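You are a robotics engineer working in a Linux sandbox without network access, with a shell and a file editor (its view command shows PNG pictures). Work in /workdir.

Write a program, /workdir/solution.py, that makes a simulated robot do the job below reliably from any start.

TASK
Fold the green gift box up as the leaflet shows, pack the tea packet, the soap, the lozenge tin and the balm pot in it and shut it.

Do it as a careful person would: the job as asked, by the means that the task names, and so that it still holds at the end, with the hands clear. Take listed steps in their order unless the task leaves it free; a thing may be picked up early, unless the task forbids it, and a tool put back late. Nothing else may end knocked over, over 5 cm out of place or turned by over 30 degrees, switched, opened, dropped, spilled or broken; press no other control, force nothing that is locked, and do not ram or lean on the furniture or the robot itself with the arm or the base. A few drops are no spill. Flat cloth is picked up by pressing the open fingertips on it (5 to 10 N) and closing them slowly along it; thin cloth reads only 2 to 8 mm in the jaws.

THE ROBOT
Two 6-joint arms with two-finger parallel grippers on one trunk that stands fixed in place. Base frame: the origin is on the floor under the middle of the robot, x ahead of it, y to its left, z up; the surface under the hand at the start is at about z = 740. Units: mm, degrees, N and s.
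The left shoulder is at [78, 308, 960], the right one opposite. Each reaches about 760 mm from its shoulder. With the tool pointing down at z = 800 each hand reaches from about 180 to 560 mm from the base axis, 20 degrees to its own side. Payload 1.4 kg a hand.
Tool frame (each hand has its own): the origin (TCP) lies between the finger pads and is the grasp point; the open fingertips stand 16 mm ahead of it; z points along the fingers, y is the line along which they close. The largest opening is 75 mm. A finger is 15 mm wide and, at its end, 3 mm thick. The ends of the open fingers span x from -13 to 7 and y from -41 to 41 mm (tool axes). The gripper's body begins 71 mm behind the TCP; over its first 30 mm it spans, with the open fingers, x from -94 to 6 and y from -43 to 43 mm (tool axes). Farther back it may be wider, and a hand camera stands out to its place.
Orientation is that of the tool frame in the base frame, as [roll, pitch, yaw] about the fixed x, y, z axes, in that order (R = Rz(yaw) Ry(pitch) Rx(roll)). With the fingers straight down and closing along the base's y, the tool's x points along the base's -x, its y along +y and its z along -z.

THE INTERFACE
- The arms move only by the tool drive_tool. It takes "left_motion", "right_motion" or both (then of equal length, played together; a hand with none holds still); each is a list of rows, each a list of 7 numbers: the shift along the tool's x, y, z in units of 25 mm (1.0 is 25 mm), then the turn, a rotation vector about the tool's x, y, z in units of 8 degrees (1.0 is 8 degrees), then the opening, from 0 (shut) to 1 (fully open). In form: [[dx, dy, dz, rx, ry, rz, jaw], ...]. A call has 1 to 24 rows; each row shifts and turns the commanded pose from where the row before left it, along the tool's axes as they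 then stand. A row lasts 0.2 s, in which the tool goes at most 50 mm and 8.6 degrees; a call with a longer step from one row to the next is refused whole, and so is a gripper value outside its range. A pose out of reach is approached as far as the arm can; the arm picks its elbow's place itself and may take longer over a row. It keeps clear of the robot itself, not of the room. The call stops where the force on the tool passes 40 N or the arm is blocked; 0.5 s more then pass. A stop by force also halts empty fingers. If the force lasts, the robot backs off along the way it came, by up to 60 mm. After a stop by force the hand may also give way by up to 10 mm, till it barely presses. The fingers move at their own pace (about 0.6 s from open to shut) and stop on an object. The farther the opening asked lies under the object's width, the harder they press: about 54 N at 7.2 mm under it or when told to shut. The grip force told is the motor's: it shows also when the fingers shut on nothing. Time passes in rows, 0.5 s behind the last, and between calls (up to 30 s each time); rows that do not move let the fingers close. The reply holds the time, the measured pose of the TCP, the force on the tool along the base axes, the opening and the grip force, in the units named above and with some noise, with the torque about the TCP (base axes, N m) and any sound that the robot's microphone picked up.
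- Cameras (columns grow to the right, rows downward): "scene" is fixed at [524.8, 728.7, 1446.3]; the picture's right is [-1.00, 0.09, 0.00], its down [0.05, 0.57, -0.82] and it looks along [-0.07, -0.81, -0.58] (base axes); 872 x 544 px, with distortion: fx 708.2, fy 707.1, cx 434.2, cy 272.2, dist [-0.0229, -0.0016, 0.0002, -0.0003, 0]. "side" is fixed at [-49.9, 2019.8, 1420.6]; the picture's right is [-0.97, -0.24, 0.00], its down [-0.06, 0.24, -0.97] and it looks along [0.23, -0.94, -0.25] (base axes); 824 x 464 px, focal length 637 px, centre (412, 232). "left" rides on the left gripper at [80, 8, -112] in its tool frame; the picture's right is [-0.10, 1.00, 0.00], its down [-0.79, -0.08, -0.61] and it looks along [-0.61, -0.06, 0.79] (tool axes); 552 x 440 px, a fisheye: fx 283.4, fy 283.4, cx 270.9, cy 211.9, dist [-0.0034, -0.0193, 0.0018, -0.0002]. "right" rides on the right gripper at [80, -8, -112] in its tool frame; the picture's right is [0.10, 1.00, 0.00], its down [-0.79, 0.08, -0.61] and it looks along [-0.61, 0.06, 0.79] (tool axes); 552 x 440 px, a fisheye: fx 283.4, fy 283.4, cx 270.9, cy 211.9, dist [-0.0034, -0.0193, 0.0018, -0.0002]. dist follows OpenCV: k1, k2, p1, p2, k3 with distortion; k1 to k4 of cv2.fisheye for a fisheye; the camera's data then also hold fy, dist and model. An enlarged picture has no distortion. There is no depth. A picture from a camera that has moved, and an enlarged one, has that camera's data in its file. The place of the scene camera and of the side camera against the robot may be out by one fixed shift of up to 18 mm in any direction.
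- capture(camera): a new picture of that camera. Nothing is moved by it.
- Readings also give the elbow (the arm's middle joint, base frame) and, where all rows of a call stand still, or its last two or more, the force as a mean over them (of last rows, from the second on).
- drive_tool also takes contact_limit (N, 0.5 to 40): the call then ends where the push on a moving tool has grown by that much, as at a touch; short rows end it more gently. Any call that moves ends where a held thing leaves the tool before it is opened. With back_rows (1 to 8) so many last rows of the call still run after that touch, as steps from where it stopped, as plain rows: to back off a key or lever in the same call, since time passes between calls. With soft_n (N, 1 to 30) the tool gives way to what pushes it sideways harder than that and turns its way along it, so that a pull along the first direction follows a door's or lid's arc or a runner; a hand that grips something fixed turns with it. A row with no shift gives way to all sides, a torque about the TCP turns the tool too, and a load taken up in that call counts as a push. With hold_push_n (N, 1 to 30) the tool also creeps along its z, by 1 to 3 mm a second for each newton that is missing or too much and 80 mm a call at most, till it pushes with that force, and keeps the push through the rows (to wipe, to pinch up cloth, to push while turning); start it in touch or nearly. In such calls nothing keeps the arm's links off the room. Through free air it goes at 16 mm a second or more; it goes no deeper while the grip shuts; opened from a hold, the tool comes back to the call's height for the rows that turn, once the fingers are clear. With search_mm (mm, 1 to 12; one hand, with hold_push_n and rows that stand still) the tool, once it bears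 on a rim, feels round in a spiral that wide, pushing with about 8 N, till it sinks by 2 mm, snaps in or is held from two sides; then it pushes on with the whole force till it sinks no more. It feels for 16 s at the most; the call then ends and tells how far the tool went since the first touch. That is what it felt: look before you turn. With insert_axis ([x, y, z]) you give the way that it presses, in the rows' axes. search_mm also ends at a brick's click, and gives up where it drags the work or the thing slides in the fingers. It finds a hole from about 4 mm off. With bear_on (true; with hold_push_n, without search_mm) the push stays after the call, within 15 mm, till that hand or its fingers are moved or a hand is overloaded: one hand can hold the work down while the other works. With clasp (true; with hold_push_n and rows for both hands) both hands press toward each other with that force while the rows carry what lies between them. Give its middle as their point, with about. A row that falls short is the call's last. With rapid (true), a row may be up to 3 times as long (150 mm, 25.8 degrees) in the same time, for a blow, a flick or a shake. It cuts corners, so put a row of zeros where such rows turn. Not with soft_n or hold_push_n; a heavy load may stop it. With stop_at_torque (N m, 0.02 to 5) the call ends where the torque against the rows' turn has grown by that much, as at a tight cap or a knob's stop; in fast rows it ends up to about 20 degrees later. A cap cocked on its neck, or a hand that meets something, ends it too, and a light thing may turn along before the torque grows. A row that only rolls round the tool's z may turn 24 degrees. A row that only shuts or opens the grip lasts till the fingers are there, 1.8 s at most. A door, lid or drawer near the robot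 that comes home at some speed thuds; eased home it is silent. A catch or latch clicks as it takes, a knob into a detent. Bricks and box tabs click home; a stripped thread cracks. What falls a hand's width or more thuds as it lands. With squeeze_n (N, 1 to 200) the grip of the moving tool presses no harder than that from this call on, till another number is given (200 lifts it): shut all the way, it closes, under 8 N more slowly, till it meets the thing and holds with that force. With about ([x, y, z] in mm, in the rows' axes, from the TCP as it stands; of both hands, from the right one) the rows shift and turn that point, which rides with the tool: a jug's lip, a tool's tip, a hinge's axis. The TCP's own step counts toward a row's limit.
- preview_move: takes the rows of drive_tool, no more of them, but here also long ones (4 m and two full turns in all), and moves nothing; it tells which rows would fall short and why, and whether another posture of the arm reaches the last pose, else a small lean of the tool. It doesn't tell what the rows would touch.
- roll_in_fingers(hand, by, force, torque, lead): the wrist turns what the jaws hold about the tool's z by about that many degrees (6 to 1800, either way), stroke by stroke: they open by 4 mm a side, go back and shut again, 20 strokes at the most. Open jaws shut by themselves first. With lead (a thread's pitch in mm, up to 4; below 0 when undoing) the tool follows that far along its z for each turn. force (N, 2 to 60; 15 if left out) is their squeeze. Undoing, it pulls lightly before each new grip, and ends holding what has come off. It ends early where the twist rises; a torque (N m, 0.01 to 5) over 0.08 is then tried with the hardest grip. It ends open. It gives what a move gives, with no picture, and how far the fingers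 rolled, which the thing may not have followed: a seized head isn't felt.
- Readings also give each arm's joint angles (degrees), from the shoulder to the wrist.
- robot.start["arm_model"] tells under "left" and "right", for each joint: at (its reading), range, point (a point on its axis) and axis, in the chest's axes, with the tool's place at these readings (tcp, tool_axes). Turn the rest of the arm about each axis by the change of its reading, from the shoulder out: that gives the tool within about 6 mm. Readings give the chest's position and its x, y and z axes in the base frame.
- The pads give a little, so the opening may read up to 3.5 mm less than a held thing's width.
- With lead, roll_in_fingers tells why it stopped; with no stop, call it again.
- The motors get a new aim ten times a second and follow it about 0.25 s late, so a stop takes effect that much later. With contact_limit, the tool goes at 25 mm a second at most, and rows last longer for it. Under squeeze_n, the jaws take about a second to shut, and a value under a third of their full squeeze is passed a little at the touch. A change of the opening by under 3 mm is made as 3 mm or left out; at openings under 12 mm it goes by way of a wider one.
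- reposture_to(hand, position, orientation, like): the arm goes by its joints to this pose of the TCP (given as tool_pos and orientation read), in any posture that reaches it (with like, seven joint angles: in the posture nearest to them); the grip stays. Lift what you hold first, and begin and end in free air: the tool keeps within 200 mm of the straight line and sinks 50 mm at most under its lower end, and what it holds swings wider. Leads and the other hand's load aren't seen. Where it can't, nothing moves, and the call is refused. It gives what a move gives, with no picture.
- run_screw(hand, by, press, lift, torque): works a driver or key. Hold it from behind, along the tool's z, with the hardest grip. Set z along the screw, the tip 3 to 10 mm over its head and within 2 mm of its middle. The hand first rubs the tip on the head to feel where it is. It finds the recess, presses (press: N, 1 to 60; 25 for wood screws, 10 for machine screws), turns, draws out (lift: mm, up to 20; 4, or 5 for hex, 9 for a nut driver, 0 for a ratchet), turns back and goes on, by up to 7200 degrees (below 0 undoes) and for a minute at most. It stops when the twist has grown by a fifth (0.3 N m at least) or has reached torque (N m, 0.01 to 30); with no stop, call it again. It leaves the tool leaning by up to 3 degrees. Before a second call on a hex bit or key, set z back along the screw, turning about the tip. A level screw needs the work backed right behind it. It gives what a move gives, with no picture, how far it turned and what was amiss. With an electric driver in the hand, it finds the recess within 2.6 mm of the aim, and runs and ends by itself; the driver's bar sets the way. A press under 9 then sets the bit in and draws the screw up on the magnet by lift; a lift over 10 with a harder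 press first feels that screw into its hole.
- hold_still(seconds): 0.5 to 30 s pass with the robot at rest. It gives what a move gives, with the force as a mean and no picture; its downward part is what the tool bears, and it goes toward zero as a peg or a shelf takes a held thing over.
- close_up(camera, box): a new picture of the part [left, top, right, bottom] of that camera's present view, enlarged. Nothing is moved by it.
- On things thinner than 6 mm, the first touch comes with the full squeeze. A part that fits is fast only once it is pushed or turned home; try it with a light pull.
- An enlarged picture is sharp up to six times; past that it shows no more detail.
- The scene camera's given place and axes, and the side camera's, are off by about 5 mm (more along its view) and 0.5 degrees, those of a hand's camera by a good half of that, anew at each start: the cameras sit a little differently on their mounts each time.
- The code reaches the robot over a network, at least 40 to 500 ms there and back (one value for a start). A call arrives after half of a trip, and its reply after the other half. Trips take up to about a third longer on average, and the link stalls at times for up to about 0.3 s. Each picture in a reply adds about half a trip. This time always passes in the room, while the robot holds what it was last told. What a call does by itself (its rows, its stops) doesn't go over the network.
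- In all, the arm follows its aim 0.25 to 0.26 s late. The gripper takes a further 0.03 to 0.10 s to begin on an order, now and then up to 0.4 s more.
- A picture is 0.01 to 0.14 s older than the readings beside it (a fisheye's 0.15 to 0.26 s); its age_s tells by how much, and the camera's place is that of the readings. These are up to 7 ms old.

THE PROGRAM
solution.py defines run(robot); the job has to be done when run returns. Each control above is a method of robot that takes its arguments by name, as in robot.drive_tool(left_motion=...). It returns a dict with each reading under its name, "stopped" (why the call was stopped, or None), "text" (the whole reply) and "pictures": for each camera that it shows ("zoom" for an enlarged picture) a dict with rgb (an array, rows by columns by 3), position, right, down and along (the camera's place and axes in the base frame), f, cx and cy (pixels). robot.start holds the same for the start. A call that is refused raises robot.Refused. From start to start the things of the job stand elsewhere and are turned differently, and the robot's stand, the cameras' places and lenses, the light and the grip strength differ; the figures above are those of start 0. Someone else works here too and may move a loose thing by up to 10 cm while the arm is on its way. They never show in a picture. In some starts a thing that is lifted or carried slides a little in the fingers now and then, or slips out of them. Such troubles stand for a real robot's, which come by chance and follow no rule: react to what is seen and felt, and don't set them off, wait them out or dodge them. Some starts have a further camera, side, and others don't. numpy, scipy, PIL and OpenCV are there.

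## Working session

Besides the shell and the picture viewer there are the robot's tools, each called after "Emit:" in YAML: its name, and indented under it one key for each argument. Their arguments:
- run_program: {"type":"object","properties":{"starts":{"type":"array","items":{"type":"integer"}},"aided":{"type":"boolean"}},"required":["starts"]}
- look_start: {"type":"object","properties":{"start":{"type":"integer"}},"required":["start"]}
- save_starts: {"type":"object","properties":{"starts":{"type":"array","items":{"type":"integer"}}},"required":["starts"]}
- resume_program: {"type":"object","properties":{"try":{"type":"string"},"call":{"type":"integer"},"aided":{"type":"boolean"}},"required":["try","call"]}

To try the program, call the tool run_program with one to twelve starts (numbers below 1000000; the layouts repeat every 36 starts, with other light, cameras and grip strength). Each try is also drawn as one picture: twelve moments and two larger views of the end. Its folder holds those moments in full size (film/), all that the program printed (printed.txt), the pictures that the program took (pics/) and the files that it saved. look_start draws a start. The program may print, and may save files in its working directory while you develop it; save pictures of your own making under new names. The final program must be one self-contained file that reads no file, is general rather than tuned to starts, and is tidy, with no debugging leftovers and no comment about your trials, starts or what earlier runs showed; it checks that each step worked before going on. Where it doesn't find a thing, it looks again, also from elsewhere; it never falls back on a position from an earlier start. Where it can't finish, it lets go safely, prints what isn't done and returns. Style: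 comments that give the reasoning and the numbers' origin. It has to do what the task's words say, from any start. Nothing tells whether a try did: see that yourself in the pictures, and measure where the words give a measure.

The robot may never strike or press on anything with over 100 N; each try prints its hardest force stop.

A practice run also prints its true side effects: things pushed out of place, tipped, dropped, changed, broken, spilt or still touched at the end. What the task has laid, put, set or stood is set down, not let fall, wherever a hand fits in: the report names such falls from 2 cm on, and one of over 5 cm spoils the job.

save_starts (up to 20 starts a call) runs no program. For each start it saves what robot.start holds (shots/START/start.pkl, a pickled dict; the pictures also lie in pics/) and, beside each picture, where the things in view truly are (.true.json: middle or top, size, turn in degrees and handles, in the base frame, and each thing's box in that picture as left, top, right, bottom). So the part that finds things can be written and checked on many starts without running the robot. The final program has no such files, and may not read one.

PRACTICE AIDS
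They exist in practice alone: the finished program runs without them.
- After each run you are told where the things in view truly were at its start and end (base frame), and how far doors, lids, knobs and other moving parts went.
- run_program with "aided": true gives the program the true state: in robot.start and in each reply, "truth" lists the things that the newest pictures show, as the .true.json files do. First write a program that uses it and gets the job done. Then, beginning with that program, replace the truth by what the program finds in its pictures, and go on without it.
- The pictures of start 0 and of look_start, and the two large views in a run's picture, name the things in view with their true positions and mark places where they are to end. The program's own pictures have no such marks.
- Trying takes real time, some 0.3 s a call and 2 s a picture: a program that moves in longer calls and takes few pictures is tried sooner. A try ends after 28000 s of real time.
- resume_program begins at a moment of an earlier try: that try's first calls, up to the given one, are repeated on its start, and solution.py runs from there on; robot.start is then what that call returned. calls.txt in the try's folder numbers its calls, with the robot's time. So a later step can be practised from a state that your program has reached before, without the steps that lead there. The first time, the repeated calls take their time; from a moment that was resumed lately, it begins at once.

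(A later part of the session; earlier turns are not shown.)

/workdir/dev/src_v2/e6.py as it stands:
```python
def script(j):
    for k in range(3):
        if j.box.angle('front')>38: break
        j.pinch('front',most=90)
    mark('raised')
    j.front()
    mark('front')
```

```bash
cd /workdir/src; cat e_job.py; cat z_dev.py; cat mk lg; cat e3.py
```

```text
# --------------------------------------------------------------------------
# The job
# --------------------------------------------------------------------------

X, Y = np.eye(3)[:2]
FLOOR = 2 * HALF   # the top of flat card above the table
WALL = 48.4        # the box's height


def pad(side, width):
    """The tip of one finger's pad (tool axes); side is +1 or -1 along the tool's y."""
    return TIP + [0, side * width / 2, 0]


def hand(point, closing, pointing=-UP, at=TIP):
    """The tool's pose with its point `at` at a point, and its y and z as given."""
    x = unit(np.cross(closing, pointing))
    return frame(x, np.cross(unit(pointing), x), unit(pointing), point) @ shift(*-np.asarray(at))


def stand(foot, toward, tilt, width, side, press=0.0):
    """One fingertip at `foot`; the other lies `toward` from it, raised by a tilt of the hand."""
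    at = pad(-side, width)
    pose = hand(foot, side * (toward * cos(tilt) + UP * sin(tilt)), toward * sin(tilt) - UP * cos(tilt), at)
    return Way(pose, width, -press * UP, at)


def bearing(way, press):
    """Way points that land on a way point lightly, and then press."""
    return [way._replace(force=-part * UP) for part in (0, 3, 3, press)]


def easy_side(arm, point, closing):
    """+1 or -1: which way along a line the tool's y takes less roll of the wrist."""
    return 1 if np.cross(UP, arm.outward(point)) @ closing > 0 else -1


def leaning(arm, point, closing, least=0, jaw=WIDE):
    """The most upright way point at a place that the arm reaches, leaning away from it."""
    upright = hand(point, closing * easy_side(arm, point, closing))
    for tilt in range(least, 61, 5):
        pose = turn(np.cross(arm.outward(point), UP) * tilt, point) @ upright
        if arm.reaches(Way(pose), Way(shift(*arm.outward(point) * 20 + UP * 30) @ pose)):
            return Way(pose, jaw)
    raise Trouble(f"the {arm.name} hand does not reach {np.round(point)}")


def set_after(peak):
    """The angle that a fold keeps: the card springs back by about half."""
    return max(0.0, 0.53 * (peak - 4))


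def lying(x, y, yaw):
    return shift(x, y, TABLE + HALF) @ turn(UP * yaw)


class Job:
    def __init__(self, robot):
        self.rig = Rig(robot)
        self.left, self.right = self.rig.arms
        self.box = Tracker(self.rig)

    def at(self, x, y, z=0.0):
        """A point given in the box's axes."""
        return apply(self.box.pose, (x, y, z))

    def clearance(self):
        """A height at which the fingertips pass over the box and the goods."""
        return max(self.box.outline()[:, 2].max(), TABLE + 30) + 40

    def go(self, arm, way):
        self.rig.move(arm, *self.rig.route(arm, way, self.clearance()), speed=45)

    def play(self, arm, *ways, **options):
        """Move along way points that are given in the box's axes."""
        return self.rig.move(arm, *(placed(self.box.pose, way) for way in ways), **options)

    def hover(self, arm, way):
        """Go above a way point in the box's axes, and look from there."""
        way = placed(self.box.pose, way)
        self.go(arm, lifted(way, self.clearance() - way.pose[2, 3]))
        self.look(arm)

    def land(self, arm, way):
        self.play(arm, way, speed=25)
        self.rig.settle(arm)

    def park(self, arm):
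        point = arm.points[0] * [1, 1, 0] + [230, 0 if arm is self.left else -130, TABLE + 200]
        self.go(arm, leaning(arm, point, np.cross(UP, arm.outward(point))))

    def look(self, *arms, scene=False):
        if not self.box.look(*arms, scene=scene):
            self.box.expect_place(doubt=35)
            if not self.box.look(*arms, scene=True):
                raise Trouble("the box is lost from sight")

    def view(self, arm, target, roll=0.0, tilt=0, height=110.0):
        """Bring the hand's camera to where it looks at a point of the table."""
        closing = turn(UP * roll)[:3, :3] @ np.cross(UP, arm.outward(target))
        point = target + UP * height
        over = np.linalg.norm((point - arm.points[0])[:2]) - 560
        self.go(arm, leaning(arm, point - arm.outward(point) * max(over, 0), closing, tilt))

    def survey(self):
        """Find the blank, and learn the hands' errors from views of it."""
        picture = self.box.prepare(self.rig.robot.start["pictures"]["scene"])
        if self.box.find_flat_blank(picture) < 0.3 or not self.box.learn([picture]):
            raise Trouble("the blank is not to be seen")
        for x, y, roll, tilt in ((0, 120, 0, 0), (60, 0, 75, 0), (60, 180, -75, 25)):
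            self.view(self.right, self.at(x, y), roll, tilt)
            self.look(self.right)
        self.park(self.right)
        for x, y, roll in ((60, -170, 0), (0, -150, -60)):
            self.view(self.left, self.at(x, y), roll)
            self.look(self.left)
        self.park(self.left)
        self.look(scene=True)

    def slide(self, goal):
        """Draw the blank over the table under one fingertip of the right hand."""
        arm = self.right
        toward = self.box.pose[:3, :3].T @ np.cross(UP, arm.outward(self.at(0, 50)))
        way = stand(np.array([0, 50, HALF]), toward, 0, 10, 1)
        self.go(arm, placed(self.box.pose, lifted(way, 8)))
        start, end = placed(self.box.pose, way), placed(goal, way)
        force = 6 * (0.75 * unit((end.pose - start.pose)[:3, 3]) - UP)
        self.rig.move(arm, *bearing(start, 6), start._replace(force=force), end._replace(force=force),
                      speed=12, spin=4)
        note('slid')
        self.box.expect_place(shift(*(arm.pose - end.pose)[:3, 3]) @ goal, 15)
        self.rig.move(arm, Way(arm.pose), lifted(Way(arm.pose, WIDE), 100))
        self.look(arm, scene=True)

    def carry(self, goal, side=1):
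        """Move the box by its right side."""
        arm = self.right
        way = Way(hand((87, 0, 18), side * X), 45)
        self.go(arm, placed(self.box.pose, way))
        held = way._replace(jaw=0)
        self.play(arm, held, squeeze_n=20)
        self.rig.move(arm, placed(goal, held), speed=15, spin=4)
        note('carried')
        self.box.expect_place(goal, 12)
        self.play(arm, way, way, lifted(way._replace(jaw=WIDE), 90))
        self.box.expect("right side")
        self.look(arm, scene=True)

    def flap(self, fold):
        """A flap's length, and its angle to the table."""
        panel = PANELS[fold]
        if fold == "inner":
            return 47.5, self.box.angle("top") + self.box.angle("inner")
        if fold == "front":
            return 53.0, self.box.angle("front") + 4
        return ((panel.outline - panel.hinge[:2]) @ panel.out[:2]).max(), self.box.angle(fold)

    def pinch(self, fold, most=170.0, most_tilt=40.0, squeeze=9.0, press=20.0):
        """Turn a flap up between one finger on its parent and one behind its edge."""
        arm, box, panel = self.right, self.box, PANELS[fold]
        side = easy_side(arm, self.at(*panel.hinge), box.pose[:3, :3] @ panel.out)
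        length, start = self.flap(fold)
        edge = length * max(0, cos(start))
        low = start < 10   # the outer fingertip has to be down on the table to catch the edge
        inside = min(WIDE - edge - (6 if low else 3), 0.85 * length)
        hinge = panel.hinge + HALF * UP + (22 * X if fold in ("inner", "front") else 0)

        def way(tilt, width, press=0.0, foot=inside):
            return stand(hinge - foot * panel.out, panel.out, tilt, width, side, press)

        first = -2.5 if low else 2
        wide = way(first, WIDE, foot=min(inside, WIDE - edge - (6 if low else 15)))
        self.hover(arm, wide)
        self.land(arm, lifted(wide, 6))
        down = way(first, WIDE)._replace(at=TIP) if low else way(first, WIDE)
        self.play(arm, lifted(down, 4), *bearing(down, press), speed=10)
        width = inside + edge
        self.play(arm, way(first, width, press)._replace(jaw=width - 32, at=down.at), squeeze_n=squeeze)
        # While the edge sticks to the pad, tilting the hand about the inner fingertip
        # turns the flap; once it leans far enough on the pad it slides and the jaws shut.
        ways, tilt, lead = [], 4, start
        while tilt < most_tilt and arm.reaches(placed(box.pose, way(tilt + 4, width, press))):
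            tilt += 4
            lead = asin(min(0.95, sin(start - first) + inside * (sin(tilt) - sin(first)) / length))
            width = min(width, inside * cos(tilt) + length * cos(lead))
            ways.append(way(tilt, width - 4, press)._replace(jaw=inside + edge - 32))
            if lead > 56 and tilt >= 24:
                break
        self.play(arm, *ways)
        note(f'tilted {tilt} w{width:.0f}')
        peak = tilt + lead
        if lead > 46 or (lead > 30 and arm.width < arm.jaw + 2):
            least = max(9, inside * cos(tilt) + length * cos(most - tilt) + 5)
            self.play(arm, *(way(tilt, w, press) for w in np.linspace(arm.width, least, 8)[1:]), squeeze_n=20)
            peak = tilt + acos((arm.width - 5 - inside * cos(tilt)) / length)
        note(f'peak {peak:.0f}', snap=True)
        opening = [way(tilt, w, 6) for w in np.linspace(arm.width, WIDE, int((WIDE - arm.width) / 15) + 2)]
        self.play(arm, *opening, way(tilt, WIDE), lifted(way(tilt, WIDE, foot=inside - 8), 15),
                  lifted(way(tilt / 2, WIDE, foot=20), length + 15), lifted(way(0, WIDE), length + 50))
        box.expect_place()
        box.expect(fold, (start + set_after(peak)) / 2, 8 + abs(set_after(peak) - start) / 4)
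        if fold == "inner":
            box.expect("top", box.angle("inner") / 5)
        for child in FOLDS:
            if PANELS[child].parent == fold and peak > 130:
                box.expect(child, doubt=10)
        self.look(arm, scene=True)

    def crease(self, fold):
        """Press a standing flap flat on its parent, so that it springs back to upright."""
        arm, box, panel = self.right, self.box, PANELS[fold]
        side = easy_side(arm, self.at(*panel.hinge), box.pose[:3, :3] @ panel.out)
        length, start = self.flap(fold)
        inside = length + 7

        def way(tilt, width, press=0.0, foot=inside):
            return stand(panel.hinge + HALF * UP - foot * panel.out, panel.out, tilt, width, side, press)

        wide = way(6, WIDE, foot=min(inside, WIDE - length * cos(start) - 15))
        self.hover(arm, wide)
        self.land(arm, lifted(wide, 6))
        self.play(arm, lifted(way(8, WIDE), 4), *bearing(way(8, WIDE), 18), speed=10)
        self.play(arm, way(24, 62, 18), *(way(24, w, 18) for w in range(56, 19, -6)), squeeze_n=25)
        note('over')
        flat = way(8, 20, 18)
        self.play(arm, flat, flat._replace(at=TIP))
        note('flat', snap=True)
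        self.play(arm, way(24, 20, 10), *(way(24, w, 8) for w in range(30, 76, 9)), way(24, WIDE),
                  lifted(way(12, WIDE, foot=35), 20), lifted(way(0, WIDE, foot=35), length + 50))
        box.expect_place()
        box.expect(fold, 86, 6)
        for child in FOLDS:
            if PANELS[child].parent == fold:
                box.expect(child, doubt=10)
        self.look(arm, scene=True)

    def ear_ways(self, fold):
        panel = PANELS[fold]
        inward = -np.sign(panel.hinge[0]) * X
        corner = -86.3 * inward + panel.hinge[1] * Y
        up = UP * sin(87) - inward * cos(87)
        axis = up * np.cross(panel.out, inward)[2]
        length = ((panel.outline - panel.hinge[:2]) @ panel.out[:2]).max()
        ahead, radius = (-panel.out, 30) if fold.startswith("right") else (panel.out, length - 4)
        flat = hand(corner + 22 * up + radius * panel.out, np.cross(ahead, up), -up)

        def way(angle, jaw=0.0, press=0.0):
            pose = turn(axis * angle, corner) @ flat
            return Way(pose, jaw, -press * UP, apply(inv(pose), corner - panel.out * max(0, angle) * 0.3))

        start = self.box.angle(fold)
        return ([way(start, 40)], [way(start)],
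                [way(angle, 0, 3 + angle / 15) for angle in np.linspace(start, 160, 14)],
                [*(way(angle, 0, (angle - 70) / 8) for angle in range(148, 83, -16)), way(84), way(84, 30), way(84, 30),
                 lifted(way(84, 30), 45), lifted(way(84, WIDE), 80)])

    def ear(self, fold):
        arm = self.right
        (wide,), *parts = self.ear_ways(fold)
        log('margins', [round(float(arm.margin(arm.posture(self.box.pose @ w.pose)))) for p in parts for w in p[::3]])
        self.hover(arm, wide._replace(jaw=WIDE))
        self.land(arm, wide)
        for k, part in enumerate(parts):
            self.play(arm, *part, squeeze_n=40)
            note(f'ear{k}', snap=k == 1)
        self.box.expect_place(doubt=15)
        self.box.expect(fold, 70, 25)
        self.box.expect(PANELS[fold].parent)
        self.look(arm, scene=True)

    def front_ways(self, side, tilt, start):
        fold = PANELS["front"].hinge

        def way(front, radius, lean, width, force=(0, 0), off=2.0):
            at = pad(-side, width)
            closing, down = Y * cos(lean) + UP * sin(lean), Y * sin(lean) - UP * cos(lean)
            aside = tilt * max(0, 1 - lean / 30)
            point = fold + (10, -radius * cos(front) - off * sin(front), radius * sin(front) - off * cos(front))
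            return Way(hand(point, side * closing, down * cos(aside) - X * sin(aside), at), width, (0, *force), at)

        return ([way(start, 85, 52, 52, off=9)],
                [way(start, 37, 52, 52, off=9), way(start + 5, 37, 52, 45)],
                [way(70, 37, 42, 45, (2, 0)), way(90, 37, 30, 45, (4, 0))],
                [way(90, 37, 0, 42, (4, -2))],
                [way(90, 26, 0, 31, (2, -4))],
                [way(90, 17, 0, 19, (1, -4))],
                [way(90, 15, 0, 8, (0, -2))],
                [way(90, 15, 0, 8)._replace(jaw=0)],
                [way(90, 15, 0, 30, off=12), way(90, 70, 0, 50, off=22), way(70, 130, 20, WIDE, off=22)])

    def front(self):
        left, right, box = self.left, self.right, self.box
        side = easy_side(left, self.at(0, -75), box.pose[:3, 1])
        for tilt in range(0, 45, 5):
            (first,), *parts = self.front_ways(side, tilt, box.angle("front"))
            if left.reaches(*(placed(box.pose, part[-1]) for part in parts)):
                break
        log('side', side, 'tilt', tilt)
        pin = stand(np.array([18, 30, HALF]), -Y, 30, 14, easy_side(right, self.at(0, 45), -box.pose[:3, 1]))
        self.go(right, placed(box.pose, lifted(pin, 8)))
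        self.play(right, *bearing(pin, 16))
        box.expect_place(doubt=4)
        self.hover(left, first._replace(jaw=WIDE))
        self.land(left, first)
        for k, part in enumerate(parts):
            self.play(left, *part, speed=12, squeeze_n=30)
            note(f'roll{k}', True, left)
        self.play(right, pin, lifted(pin, 60))
        self.park(right)
        box.expect_place()
        for fold in FOLDS:
            if fold in ("front", "top", "inner") or "side" in fold or "front ear" in fold:
                box.expect(fold, 89, 3)
        self.look(left, scene=True)
        self.park(left)

    def lid_pose(self, back, lid):
        """The lid in the box's axes."""
        angles = [{"back": back, "lid": lid}.get(fold, 0) for fold in FOLDS]
        return panel_poses(np.eye(4), angles)[NAMES.index("lid")]

    def lift_lid(self, by=62):
        right, box = self.right, self.box
        start = box.angle("lid")
        hinge = PANELS["lid"].hinge + 70 * X
        first = hand(apply(self.lid_pose(0, start), (86, 200, 14)), X, -UP * cos(22) - Y * sin(22))

        def way(angle, jaw=0, press=0.0):
            pose = turn(X * angle, hinge) @ first
            return Way(pose, jaw, -press * UP, apply(inv(pose), hinge))

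        log('margins', [round(float(right.margin(right.posture(box.pose @ way(a).pose)))) for a in (0, 30, by)])
        self.hover(right, way(0, WIDE))
        self.land(right, way(0, 45))
        self.play(right, way(0), squeeze_n=40)
        self.play(right, *(way(a, 0, 7) for a in np.linspace(0, by, 9)))
        note('up', True)
        rest = set_after(start + by) + 8 - start
        self.play(right, *(way(a, 0, 5) for a in np.linspace(by, rest, 5)), way(rest), way(rest, 45), way(rest, 45), lifted(way(rest, 45), 70))
        box.expect_place(doubt=10)
        box.expect("lid", start + rest - 8, 10)
        self.look(right, scene=True)

    def shut(self):
        left, right, box = self.left, self.right, self.box
        side = easy_side(left, self.at(0, -75), box.pose[:3, 1])
        fence = Way(hand((10, -80, 25), side * Y, Y * sin(45) - UP * cos(45)), 3)
        side = easy_side(right, self.at(0, 150), box.pose[:3, 1])

        def way(back, lid, lean, push=0.0, radius=120, off=0, width=3, close=0):
            pose = self.lid_pose(back, lid)
            point = apply(pose, (0, 124.3 + radius, -3 - off))
            at = pad(-side, width)
            return Way(hand(point, side * (Y * cos(lean) - UP * sin(lean)), (-Y * sin(lean) - UP * cos(lean)) * cos(15) - X * sin(15), at), width, pose[:3, 2] * push - close * Y, at)

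        back, lid = box.angle("back"), box.angle("lid")
        lean = max(25, 85 - lid)
        self.go(right, placed(box.pose, way(back, lid, lean, radius=165, off=22)))
        self.land(right, way(back, lid, lean, off=22))
        self.go(left, placed(box.pose, fence._replace(pose=shift(0, -15, 0) @ fence.pose)))
        self.land(left, fence)
        note('under', True)
        for k, part in enumerate((
                [way(5, lid + 5, lean, 0.5), way(30, lid + 10, 25, 1.2, 110), way(55, lid + 10, 25, 1.5, 90, width=40)],
                [way(75, lid + 10, 28, 2, 72, width=WIDE, close=1)],
                [way(90, 68, 30, 2, 64, width=WIDE, close=3)],
                [way(90, 78, 24, 2.5, 67, width=WIDE, close=3)],
                [way(90, 90, 15, 6, 70, width=WIDE, close=3)],
                [way(90, 90, 15, 18, 70, width=WIDE, close=3)])):
            self.play(right, *part, speed=12)
            note(f'shut{k}', True)
        self.play(right, way(90, 90, 15, 0, 70, width=WIDE), lifted(way(90, 90, 15, 0, 55, width=WIDE), 100))
        note('off', True)
        self.park(right)
        self.play(left, fence._replace(pose=shift(0, -15, 0) @ fence.pose))
        self.park(left)
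        snapshot('end')
        log(truth_text())
import pickle,base64,zlib,traceback,time
np.set_printoptions(precision=1,suppress=True,linewidth=200)
LOG=open('log.txt','w')
def log(*a): print(*a,file=LOG); LOG.flush()
class Proxy:
    def __init__(s,robot,n=0): s.robot=robot; s.start=robot.start; s.truth=robot.start.get('truth'); s.n=n; s.t=0; s.stops=''
    def __getattr__(s,name):
        if name=='Refused': return s.robot.Refused
        def call(**kw):
            s.n+=1; r=getattr(s.robot,name)(**kw); s.truth=r.get('truth',s.truth); s.t=r.get('t',s.t)
            if name=='drive_tool':
                odd=[l[:150] for l in r['text'].split('\n') if not l.startswith(('t:','left_','right_','chest','left joints','right joints','stops so far'))]
                if odd: log('  NOTE',s.n,odd)
            return r
        return call
def fmt(a): return ' '.join(f'{SHORT[f]}:{v:.0f}' for f,v in a.items() if abs(v)>1.5)
LAST={}
def changed(a):
    d={f:v for f,v in a.items() if abs(v-LAST.get(f,0))>1.4}; LAST.update(d); return ' '.join(f'{SHORT[f]}:{v:.0f}' for f,v in d.items())
def truth_text():
    t=JOB.rig.robot.truth
    if not t: return ''
    b=true_box(t); tl=[x['tilt'] for x in t if x['name']=='green gift box']
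    return '| '+(' '.join(f'{v:.0f}' for v in b)+(f' tilt{tl[0]}' if tl[0]>1 else '') if b is not None else '')+' '+changed(true_angles(t))
def snapshot(name,pts=None):
    p=JOB.box.close_up(JOB.box.outline() if pts is None else pts); cv2.imwrite(f's{JOB.rig.robot.n:04d}_{name.split()[0]}.jpg',np.uint8(p.rgb[:,:,::-1]))
def note(tag,snap=False,arm=None):
    arms=arm if isinstance(arm,tuple) else (arm or JOB.right,)
    if snap and SNAPS: snapshot(tag,apply(arms[0].pose,TIP)+np.array(corners((-70,70),(-70,70),(-10,70))))
    elif TRUTH: JOB.rig.robot.close_up(camera='scene',box=near_box(apply(arms[0].pose,TIP)))
    out=[]
    for a in arms:
        tip=abs(a.way.at[2]-16)<.1; at=pad(np.sign(round(a.way.at[1],1)),a.width) if tip else TIP; B=inv(JOB.box.pose); i=lambda v:','.join(f'{x:.0f}' for x in v)
        out.append(f'{a.name[0]}[{i(apply(B@a.pose,at))}] lag[{i(apply(B@a.way.pose,a.way.at if tip else TIP)-apply(B@a.pose,at))}] F[{i(B[:3,:3]@a.force)}] w{a.width:.0f}/{a.grip:.0f}')
    log(JOB.rig.robot.n,tag,*out,truth_text())
SNAPS=True; TRUTH=False
def near_box(p):
    w=Picture(JOB.rig.robot.start['pictures']['scene']); JOB.box.place_cameras(w); u,v=w.pixels(p); return [int(u-50),int(v-40),int(u+50),int(v+40)]
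def dump(job):
    r=job.rig.robot; job.rig.robot=None; s=dict(n=r.n,start={k:v for k,v in r.start.items() if k!='pictures'},
        cams={k:{**{a:b for a,b in v.items() if a!='rgb'},'shape':v['rgb'].shape} for k,v in r.start['pictures'].items()},
        arms=[a.__dict__|{'way':tuple(a.way)} for a in job.rig.arms],box={k:v for k,v in job.box.__dict__.items() if k!='rig'},
        job={k:v for k,v in job.__dict__.items() if k not in('rig','left','right','box')}); job.rig.robot=r
    return pickle.dumps(s)
_learn=Tracker.learn
def learn(self,pictures):
    st=dump(JOB); s0=self.state.copy(); ok=_learn(self,pictures); r=JOB.rig.robot
    pickle.dump((st,[({k:v for k,v in p.data.items() if k!='rgb'},cv2.imencode('.jpg',np.uint8(p.rgb),[cv2.IMWRITE_JPEG_QUALITY,98,cv2.IMWRITE_JPEG_SAMPLING_FACTOR,cv2.IMWRITE_JPEG_SAMPLING_FACTOR_444])[1],p.arm and p.arm.name) for p in pictures],r.truth),open(f'k{r.n:04d}.pk','wb'))
    err=''
    if r.truth:
        b=true_box(r.truth); ta=true_angles(r.truth); d={f:self.angle(f)-v for f,v in ta.items() if abs(self.angle(f)-v)>3}
        if d: err+=' ERR '+fmt(d)
        if b is not None and (np.hypot(*(self.state[:2]-b[:2]))>14 or abs(wrap(self.state[2]-b[2]))>2): err+=f' PLACE {b}'
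    if len(pictures)>1: log(r.n,'seen',truth_text())
    log(r.n,' look',''.join(p.arm.name[0] if p.arm else 's' for p in pictures),'' if ok else 'FAILED','%d/%d'%self.agreement,' '.join(f'{v:.0f}' for v in self.state[:3]%[1e9,-1e9,360]),fmt({f:self.angle(f) for f in FOLDS}),err)
    return ok
Tracker.learn=learn
def run(robot):
    global JOB
    if CHECK:
        s=pickle.loads(zlib.decompress(base64.b64decode(CHECK))); JOB=restore(s,Proxy(robot,s['n']))
    else: JOB=Job(Proxy(robot))
    t0=time.time()
    try: script(JOB)
    except Exception: log(traceback.format_exc())
    log('end',JOB.rig.robot.t,'real',round(time.time()-t0))
def mark(name):
    JOB.rig.robot.hold_still(seconds=.5)
    open(f'ck_{name}.pk','wb').write(dump(JOB)); log('== mark',name,'call',JOB.rig.robot.n,'t',JOB.rig.robot.t)
#!/usr/bin/env python3
# mk script.py [run# mark] -> solution.py (dev build)
import sys,glob,base64,zlib,pickle,py_compile
s=''.join(open(f).read() for f in sorted(glob.glob('/workdir/src/[a-z]_*.py')))+open('/workdir/src/'+sys.argv[1]).read()
ck=None
if len(sys.argv)>2:
    m=sys.argv[3]; f=glob.glob(f'/workdir/runs/{sys.argv[2]}*/'+(f'k{int(m):04d}.pk' if m.isdigit() else f'ck_{m}.pk'))[0]; b=open(f,'rb').read(); b=pickle.loads(b)[0] if m.isdigit() else b; ck=base64.b64encode(zlib.compress(b)).decode(); print('resume',f.split('/')[-2],pickle.loads(b)['n'])
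open('/workdir/solution.py','w').write(s+f'\nCHECK={ck!r}\n'); py_compile.compile('/workdir/solution.py',doraise=True)
#!/bin/bash
cd /workdir; n=$(ls runs | sort -V | tail -1 | cut -d_ -f1); for d in $(ls -d runs/${1:-$n}* | sort -V); do echo "== $d"; grep -v -E "${X:-NOTHING}" $d/log.txt | awk -v all=$A 'all || !/ look / || /ERR|FAILED|PLACE/' | grep -v -E "^ +[~^]+$" | cut -c1-200; tail -3 $d/printed.txt; done
def script(j):
    j.survey(); mark('survey')
    x,y,yaw=j.box.state[:3]
    j.slide(lying(445,y-10,yaw))
    for fold in('right side','left side'):
        log('--',fold)
        for k in range(5):
            if j.box.angle(fold)>74: break
            j.pinch(fold,most=150)
        if fold=='right side': j.carry(lying(440,-230,175))
    mark('sides')
    for fold in ('right front ear','left front ear'): j.ear(fold)
    j.carry(lying(440,-230,200))
    for fold in ('right back ear','left back ear'): j.ear(fold)
    mark('ears')
    for k in range(5):
        if j.flap('top')[1]>60: break
        j.pinch('top')
    mark('top')
```

```bash
cd /workdir/src; cat d_goods.py y_draw.py off.py; echo ---; cat e5.py e6.py e4.py; echo --- 037; sed -n '/^def mark/,$p' ../runs/037_start6/solution.py | cut -c1-260 | head -60
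```

```text
# --------------------------------------------------------------------------
# The goods and the table
# --------------------------------------------------------------------------

BOARD = TABLE + 8   # top of the board on which the goods lie
# Size; tints in plain and in bright light; place in the box. A tint is red less
# green and green less blue, as parts of their sum. The places leave 20 mm for a
# finger before and behind each thing, and keep the lid's flaps free.
Good = namedtuple("Good", "name size tints place")
GOODS = [Good("tea packet", (66, 46, 20), [(0.07, 0.31), (0.11, 0.25), (0.02, 0.19)], (38, 33)),
         Good("soap", (60, 42, 20), [(0.08, -0.17), (0.09, -0.09)], (-38, -26)),
         Good("lozenge tin", (58, 38, 18), [(0.58, -0.02), (0.33, -0.01)], (38, -28)),
         Good("balm pot", (46, 46, 19), [(-0.19, -0.24), (-0.11, -0.14)], (-38, 35))]
# Board, table top, card and the grey robot.
OTHER_TINTS = [(0.17, 0.13), (0.24, 0.11), (0.08, 0.11), (0.1, 0.16), (-0.2, 0.12), (-0.15, 0.03), (0, 0)]


def likeness(picture, good):
    """How much each pixel is of this thing's colour: 0 to 1, and a half where bleached."""
    rgb = cv2.GaussianBlur(picture.rgb, (0, 0), 0.7)
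    tint = -np.diff(rgb) / (rgb.sum(2, keepdims=True) + 15)

    def distance(tints):
        return np.min([np.hypot(tint[..., 0] - u, tint[..., 1] - v) for u, v in tints], 0)

    others = OTHER_TINTS + [tint for other in GOODS if other is not good for tint in other.tints]
    like = np.clip(0.5 + (distance(others) - distance(good.tints)) / 0.1, 0, 1)
    return np.float32(np.maximum(like, 0.5 * (rgb[..., 1] > 240)))


def good_outline(good):
    """Points round the foot of a thing, and their outward normals."""
    length, width, _ = good.size
    if length == width:
        normals = np.array([(cos(angle), sin(angle), 0) for angle in range(0, 360, 15)])
        return normals * width / 2, normals
    normals = np.repeat([(1, 0, 0), (0, 1, 0), (-1, 0, 0), (0, -1, 0)], 6, 0)
    along = np.cross(UP, normals) * np.tile(np.linspace(-0.8, 0.8, 6), 4)[:, None]
    return (normals + along) * good.size / 2, normals


def fit_good(pictures, likes, good, near):
    """The pose of a thing's foot within 18 mm of a guess, and how much of its outline shows."""
    flat_points, flat_normals = good_outline(good)
    steps = np.linspace(-1, 1, 13)
    slides = np.array(corners(steps, steps, [0.0]))
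    for reach, swing in ((18, 90), (6, 18), (2, 4)):
        scores = np.zeros((len(steps), len(slides)))
        seen = np.full_like(scores, 8)   # a few points in view prove little
        for row, step in enumerate(steps):
            pose = near @ turn(UP * step * swing)
            points, normals = apply(pose, flat_points), flat_normals @ pose[:3, :3].T
            for picture, like in zip(pictures, likes):
                # The outline is the foot on the near side and the top on the far one.
                far = ((picture.pose[:3, 3] - points) * normals).sum(1) < 0
                rim = points + np.outer(far, pose[:3, 2]) * good.size[2] + reach * (slides @ near[:3, :3].T)[:, None]
                for offset in (1, 2, 4):
                    inner, outer = (picture.pixels(rim + s * offset * normals) for s in (-1, 1))
                    clear = picture.clear[picture.cells(outer)]
                    scores[row] += ((picture.sample(like, inner) - picture.sample(like, outer)) * clear).sum(1)
                    seen[row] += clear.sum(1)
        best = np.unravel_index(scores.argmax(), scores.shape)
        near = near @ shift(*reach * slides[best[1]]) @ turn(UP * steps[best[0]] * swing)
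    return near, scores[best] / seen[best]


def find_good(pictures, good, centre, reach):
    """The pose of a thing that lies at the height of `centre`, within reach of it, or None."""
    cell = 4.0
    span = np.arange(-reach - 60, reach + 60, cell)
    grid = np.stack(np.meshgrid(span, span, [0.0]), -1)[:, :, 0] + centre
    likes = [likeness(picture, good) for picture in pictures]
    plan, seen = 0, 0.01
    for picture, like in zip(pictures, likes):
        at = picture.pixels(grid + UP * good.size[2] / 2)
        plan += picture.sample(like * picture.clear, at)
        seen += picture.sample(np.float32(picture.clear), at)
    # A patch of the thing's size stands out; a large cloth of its colour does not.
    patch = cv2.blur(plan / seen, (9, 9)) - 1.3 * cv2.blur(plan / seen, (31, 31))
    patch[np.linalg.norm(grid - centre, axis=2) > reach] = -1
    fits = []
    while len(fits) < 3 and patch.max() > 0.1:
        spot = grid[np.unravel_index(patch.argmax(), patch.shape)]
        patch[np.linalg.norm(grid - spot, axis=2) < 45] = -1
        fits.append(fit_good(pictures, likes, good, shift(*spot)))
    pose, share = max(fits, key=lambda fit: fit[1], default=(None, 0))
    find_good.shares = [round(float(f[1]), 2) for f in fits]
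    return pose if share > 0.25 else None


def find_edge(picture, points):
    """The table's near edge as its normal and its distance from the robot's axis.

    It is the straight border between bright and dark that passes nearer than
    all of the points; where none shows, the nearest point is taken for it.
    """
    light = np.log(cv2.GaussianBlur(picture.rgb[..., 1], (0, 0), 1) + 5)
    best = (8, np.array([1.0, 0, 0]), points[:, 0].min())
    for angle in range(-60, 61):
        normal = np.array([cos(angle), sin(angle), 0])
        distances = (points @ normal).min() - np.arange(-10, 100, 3)
        line = np.outer(np.arange(-600, 600, 10), np.cross(UP, normal)) + UP * TABLE
        inner, outer = (picture.pixels(line + np.outer(distances + s, normal)[:, None]) for s in (7, -7))
        step = np.clip(picture.sample(light, inner) - picture.sample(light, outer), -0.5, 0.5)
        scores = (step * picture.clear[picture.cells(inner)] * picture.clear[picture.cells(outer)]).sum(1)
        if scores.max() > best[0]:
            best = scores.max(), normal, distances[scores.argmax()]
    return best[1:]


def overlay(tr, pic, scale=1.5):
    im=cv2.resize(np.uint8(pic.rgb[:,:,::-1]),None,fx=scale,fy=scale,interpolation=cv2.INTER_CUBIC).copy()
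    cs,_=cv2.findContours(pic.clear,cv2.RETR_LIST,cv2.CHAIN_APPROX_SIMPLE)
    cv2.drawContours(im,[np.int32(c*scale) for c in cs],-1,(255,128,0),1)
    p,al,_=tr.edges(pic); at,n=pic.edge_pixels(p,al)
    if not hasattr(pic,'distances'): pic.map_edges()
    d,seen=pic.edge_distance(at,n)
    if seen.any():
        off,i,o=pic.steepest_fall(pic.green,at[seen],n[seen],2); ok=(i>5)&(o<.5*i)&(np.abs(off)<1.2)
        for u,k in zip(at[seen],ok): cv2.circle(im,tuple(int(v) for v in (u+.5)*scale),2,(0,255,255) if k else (0,0,255),-1)
    return im
TRUE={'front':'front wall','top':'wall top','inner':'inner wall','back':'back wall','tuck':'lid flap','right wing':'right lid wing','left wing':'left lid wing'}
SHORT={f:(''.join(w[0] for w in f.split()) if ' ' in f else f[:3]) for f in FOLDS}
def true_box(truth):
    th={t['name']:t for t in truth}; b=th.get('green gift box')
    if b is None: return None
    A=[(0,0)];B=[b['centre'][:2]]
    for n,p in [('front wall',(0,-75.6)),('right side',(86.3,0)),('left side',(-86.3,0)),('back wall',(0,75.6))]:
        if 'green gift box '+n in th: A.append(p); B.append(th['green gift box '+n]['pivot'][:2])
    A=np.array(A,float);B=np.array(B,float); a=A-A.mean(0); bb=B-B.mean(0)
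    y0=np.radians(b['yaw']); w=15000
    yaw=np.degrees(np.arctan2((a[:,0]*bb[:,1]-a[:,1]*bb[:,0]).sum()+w*np.sin(y0),(a*bb).sum()+w*np.cos(y0)))
    return np.r_[B.mean(0)-turn(UP*yaw)[:2,:2]@A.mean(0),yaw%360]
def true_angles(truth):
    th={t['name']:t for t in truth}
    return {f:th['green gift box '+TRUE.get(f,f)]['now'] for f in FOLDS if 'green gift box '+TRUE.get(f,f) in th}
def restore(s,robot):
    robot.start={**s['start'],'pictures':{k:{**v,'rgb':np.zeros(v['shape'],'u1')} for k,v in s['cams'].items()}}
    job=Job(robot)
    for a,d in zip(job.rig.arms,s['arms']): a.__dict__.update(d); a.way=Way(*a.way)
    job.box.__dict__.update(s['box']); job.__dict__.update(s['job'])
    return job
import glob,pickle,os,sys,time,json
for _f in sorted(glob.glob('/workdir/src/[a-y]_*.py')): exec(compile(open(_f).read(),_f,'exec'))
np.set_printoptions(precision=1,suppress=True,linewidth=200)
def load(f):
    k=pickle.load(open(f+'.pkl','rb')); k['cam']['rgb']=cv2.imread(f+'.png')[:,:,::-1].copy(); return k
class Fake:
    def __init__(s,start): s.start=start
def shot(i):
    st=pickle.load(open(f'/workdir/shots/{i}/start.pkl','rb')); th={}
    for f in glob.glob(f'/workdir/shots/{i}/pics/*.true.json'):
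        for t in json.load(open(f))['things']: th.setdefault(t['name'],t)
    return st,list(th.values())
def mosaic(ims,cols=3,W=1700):
    w=W//cols; ims=[cv2.resize(i,(w,int(w*i.shape[0]/i.shape[1])),interpolation=cv2.INTER_AREA) for i in ims]; H=max(i.shape[0] for i in ims)
    ims=[np.pad(i,((0,H-i.shape[0]),(0,0),(0,0))) for i in ims]
    while len(ims)%cols: ims.append(ims[0]*0)
    cv2.imwrite('/tmp/a.png',np.vstack([np.hstack(ims[i:i+cols]) for i in range(0,len(ims),cols)]))
---
def script(j):
    left,right,box=j.left,j.right,j.box
    global TRUTH
    w=j.front_ways(-1,30,27)[-2][0]
    w=w._replace(pose=shift(0,0,19)@w.pose)
    j.play(left,w,squeeze_n=8)
    note('held',True,left)
    pin = stand(np.array([35, 35, HALF]), -Y, 30, 14, easy_side(right, j.at(0, 45), -box.pose[:3, 1]))
    at=np.array([-16.,0,3]); lean=24
    down=-Y*sin(lean)-UP*cos(lean)
    ridge=Way(hand((-62,-71,52),np.cross(down,UP),down,at),6,at=at)
    j.play(right,pin,lifted(pin,80),Way(shift(0,60,40)@ridge.pose,6,at=at),lifted(ridge,10))
    j.rig.settle(right)
    note('over',True,(left,right))
    for f in (10,20,28,35):
        j.play(right, *(bearing(ridge, f) if f == 10 else [ridge._replace(force=-f * UP)]))
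        note(f'press{f}', True, (left, right))
    j.play(left,w,squeeze_n=50)
    note('hard',True,(left,right))
    j.play(right, ridge, lifted(ridge, 15), Way(shift(0,90,50)@ridge.pose,6,at=at))
    note('lifted', True, (left, right))
    j.park(right)
    j.play(left,*j.front_ways(-1,30,27)[-1])
    note('off',True,left)
    mark('front')
def script(j):
    for k in range(3):
        if j.box.angle('lid')>43: break
        j.lift_lid(68)
    mark('lifted')
    j.shut(); mark('shut')
def script(j):
    j.front()
    mark('front')
--- 037
def mark(name):
    JOB.rig.robot.hold_still(seconds=.5)
    open(f'ck_{name}.pk','wb').write(dump(JOB)); log('== mark',name,'call',JOB.rig.robot.n,'t',JOB.rig.robot.t)
def script(j):
    global TRUTH,SNAPS
    TRUTH=True; SNAPS=False
    self=j; press=22
    arm, box, panel = self.right, self.box, PANELS['top']
    side = easy_side(arm, self.at(*panel.hinge), box.pose[:3, :3] @ panel.out)
    hinge = panel.hinge + HALF * UP + 22 * X
    def way(tilt, width, foot, press=0.0):
        return stand(hinge - foot * panel.out, panel.out, tilt, width, side, press)
    wide=way(2,WIDE,18)
    self.hover(arm, wide)
    self.land(arm, lifted(wide, 6))
    self.play(arm, *bearing(wide, press), speed=10)
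    self.play(arm, way(10,50,18,press), way(10,30,18,press), squeeze_n=200)
    for k in range(3):
        self.play(arm, way(0,24,18,press), way(0,12,8,press), way(0,2,1,press)._replace(jaw=0), speed=6)
        note('closed')
        done=arm.width<2.5
        self.play(arm, way(15 if done else 40, 2, 1, 14)._replace(jaw=0))
        note('rolled')
        self.play(arm, way(15, 14, 4, 0), lifted(way(0, 34, 18, 0),3))
        note('open')
        if done: break
        self.play(arm, *bearing(way(0,34,18), press), speed=10)
    self.play(arm,lifted(way(0, 60, 15),90))
    box.expect_place(); box.expect('top',50,10); box.expect('inner',25,15)
    self.look(arm,scene=True)
    mark('braked')

CHECK='eJzMu3k4lN8bMG4nKlsJIaJIsmUn99izFZKQnbGvg2wpkkR2UtJiSVLZkkplDhJZKpKilaRo00KlVL+Z5xk+bZ/l+77X9bve+cPMc879nHOfezv3Jo5pb3IxHfaJzZVKpQ/MNV9Jn8ocGuZKCsuljrCGhgUFBxM9ctelMoURI8NybckMdHRhGqLysvLs/kTPMOewoCB/5+CgUA3RzasVFGWVZUQVFJRlVWRE1ZUVZeUdcaAgkg8xMMw1zCcok
```

```bash
cd /workdir; for r in 038 039 040; do echo --- $r; sed -n '/^def mark/,$p' runs/${r}_start6/solution.py | cut -c1-260 | grep -v ^CHECK | tail -n +4; done; cd src; ./lg 043
```

```text
--- 038
def script(j):
    for k in range(3):
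        if j.box.angle('front')>38: break
        j.pinch('front',most=90)
    mark('raised')
    j.front()
    mark('front')

--- 039
def script(j):
    global TRUTH,SNAPS
    TRUTH=True; SNAPS=False
    arm,box=j.right,j.box
    side=easy_side(arm,j.at(0,-75),box.pose[:3,1])
    tilt=12
    best=None
    for s in (1,-1):
        at=np.array([-2.5,0,14.8]); w=Way(hand((0,-72,50),s*X,-UP,at),3,at=at); w=w._replace(pose=w.pose@turn((0,tilt,0),at))
        m=arm.margin(arm.posture(box.pose@w.pose)); log(s,m,apply(w.pose,[(2.5,0,15.9),(-7.4,0,13.7)]))
        if best is None or m>best[0]: best=m,w
    w=best[1]
    j.hover(arm,w._replace(jaw=WIDE)); j.land(arm,lifted(w,8))
    j.play(arm,*bearing(w,12)); note('p12')
    j.play(arm,w._replace(force=-24*UP)); note('p24')
    j.play(arm,w,lifted(w,30)); note('off')
    j.play(arm,*bearing(w,24)); j.rig.robot.hold_still(seconds=20); note('held')
    j.play(arm,w,lifted(w,60)); note('off')
    for fold in('tuck','right wing','left wing'):
        log('--',fold)
        for k in range(6):
            if j.box.angle(fold)>58: break
            j.pinch(fold,most=135)
        mark(fold.split()[0])

--- 040
def script(j):
    global TRUTH,SNAPS
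    TRUTH=True; SNAPS=False
    arm,box=j.right,j.box
    j.carry(lying(420,-195,180))
    for fold in('left wing',):
        log('--',fold)
        for k in range(6):
            if j.box.angle(fold)>58: break
            j.pinch(fold,most=125)
        mark(fold.split()[0])
    self=j; fold='tuck'; panel=PANELS[fold]
    side = easy_side(arm, self.at(*panel.hinge), box.pose[:3, :3] @ panel.out)
    length, start = self.flap(fold)
    inside = length + 7
    def way(tilt, width, press=0.0, foot=inside):
        return stand(panel.hinge + HALF * UP - foot * panel.out, panel.out, tilt, width, side, press)
    wide = way(6, WIDE, foot=min(inside, WIDE - length * cos(start) - 15))
    self.hover(arm, wide)
    self.land(arm, lifted(wide, 6))
    for hold in (0,30,90):
        self.play(arm, lifted(way(8, WIDE), 4), *bearing(way(8, WIDE), 18), speed=10)
        self.play(arm, way(24, 62, 18), *(way(24, w, 18) for w in range(56, 19, -6)), squeeze_n=25)
        note('over')
        flat = way(4, 22, 18)
        self.play(arm, flat, flat._replace(at=TIP))
        for k in range(hold//30): j.rig.robot.hold_still(seconds=30)
        note('flat')
        self.play(arm, way(24, 20, 10), *(way(24, w, 8) for w in range(30, 76, 9)), way(8, WIDE))
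        note('open')
    j.rig.robot.hold_still(seconds=30); note('later')
    self.play(arm,lifted(way(12, WIDE, foot=45), 20), lifted(way(0, WIDE, foot=45), length + 50))
    box.expect_place(); box.expect(fold, 92, 8)
    self.look(arm, scene=True)
    mark('flat')

== runs/043_start6
margins [13, 41, 29]
576  look r  106/128 412 -195 176 fro:88 top:87 inn:89 lid:24 tuc:104 rs:89 rfe:78 rbe:82 rw:76 ls:89 lfe:85 lbe:74 lw:64  ERR rfe:-12
582 up r[85,107,75] lag[1,1,0] F[2,6,8] w2/33 | 415 -193 174 top:84 lid:92 tuc:104 rs:89 rfe:90 rbe:82 rw:88 lbe:74 lw:63
585 seen | 416 -194 174 lid:41 rw:74
585  look rs  315/375 414 -198 174 fro:88 top:87 inn:89 lid:41 tuc:104 rs:89 rfe:78 rbe:82 rw:76 ls:89 lfe:85 lbe:74 lw:64  ERR top:3 rfe:-12
margins [18, 45, 25]
587  look r  115/136 414 -198 174 fro:88 top:87 inn:89 lid:41 tuc:104 rs:89 rfe:67 rbe:82 rw:76 ls:89 lfe:85 lbe:74 lw:64  ERR rfe:-22
593 up r[87,86,66] lag[-1,1,1] F[-2,2,7] w2/33 | 414 -194 173 inn:95 lid:107 rbe:160 rw:90
596 seen | 417 -195 172 lid:51 rbe:90 rw:74
596  look rs  316/371 415 -198 172 fro:88 top:87 inn:89 lid:51 tuc:104 rs:89 rfe:78 rbe:89 rw:76 ls:89 lfe:85 lbe:74 lw:64  ERR top:3 rfe:-12
== mark lifted call 597 t 1072.5
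603 under r[-1,219,77] lag[1,1,0] F[-0,0,0] w4/0 | 417 -196 172 fro:89 ls:89
605 shut0 r[1,63,122] lag[-1,4,0] F[2,1,1] w40/0 | 416 -196 171 tilt2 lid:112 lfe:90
607 shut1 r[-0,35,101] lag[0,3,-2] F[-1,2,5] w75/0 | 417 -195 172 bac:12 lid:123
609 shut2 r[-7,12,90] lag[7,5,-15] F[2,5,8] w75/0 | 424 -188 175 bac:19 lid:126 lbe:90
611 shut3 r[-13,5,88] lag[13,5,-22] F[6,8,11] w75/0 | 430 -185 178 bac:20 rbe:94 lbe:94
613 shut4 r[-12,-7,76] lag[12,13,-25] F[-1,7,14] w75/0 | 430 -185 178 bac:30 rbe:159 rw:-58
615 shut5 r[-9,-8,63] lag[9,14,-11] F[-2,-1,21] w75/0 | 430 -185 178 lid:131 rbe:172 rw:-71
617 off r[-0,16,154] lag[0,5,-2] F[-1,-1,-2] w75/0 | 426 -192 177 top:80 inn:98 rw:-70
| 426 -193 177 bac:12 lid:77 rbe:101 rw:-12 lbe:100 lw:-18
== mark shut call 622 t 1106.8
end 1106.8 real 153
```

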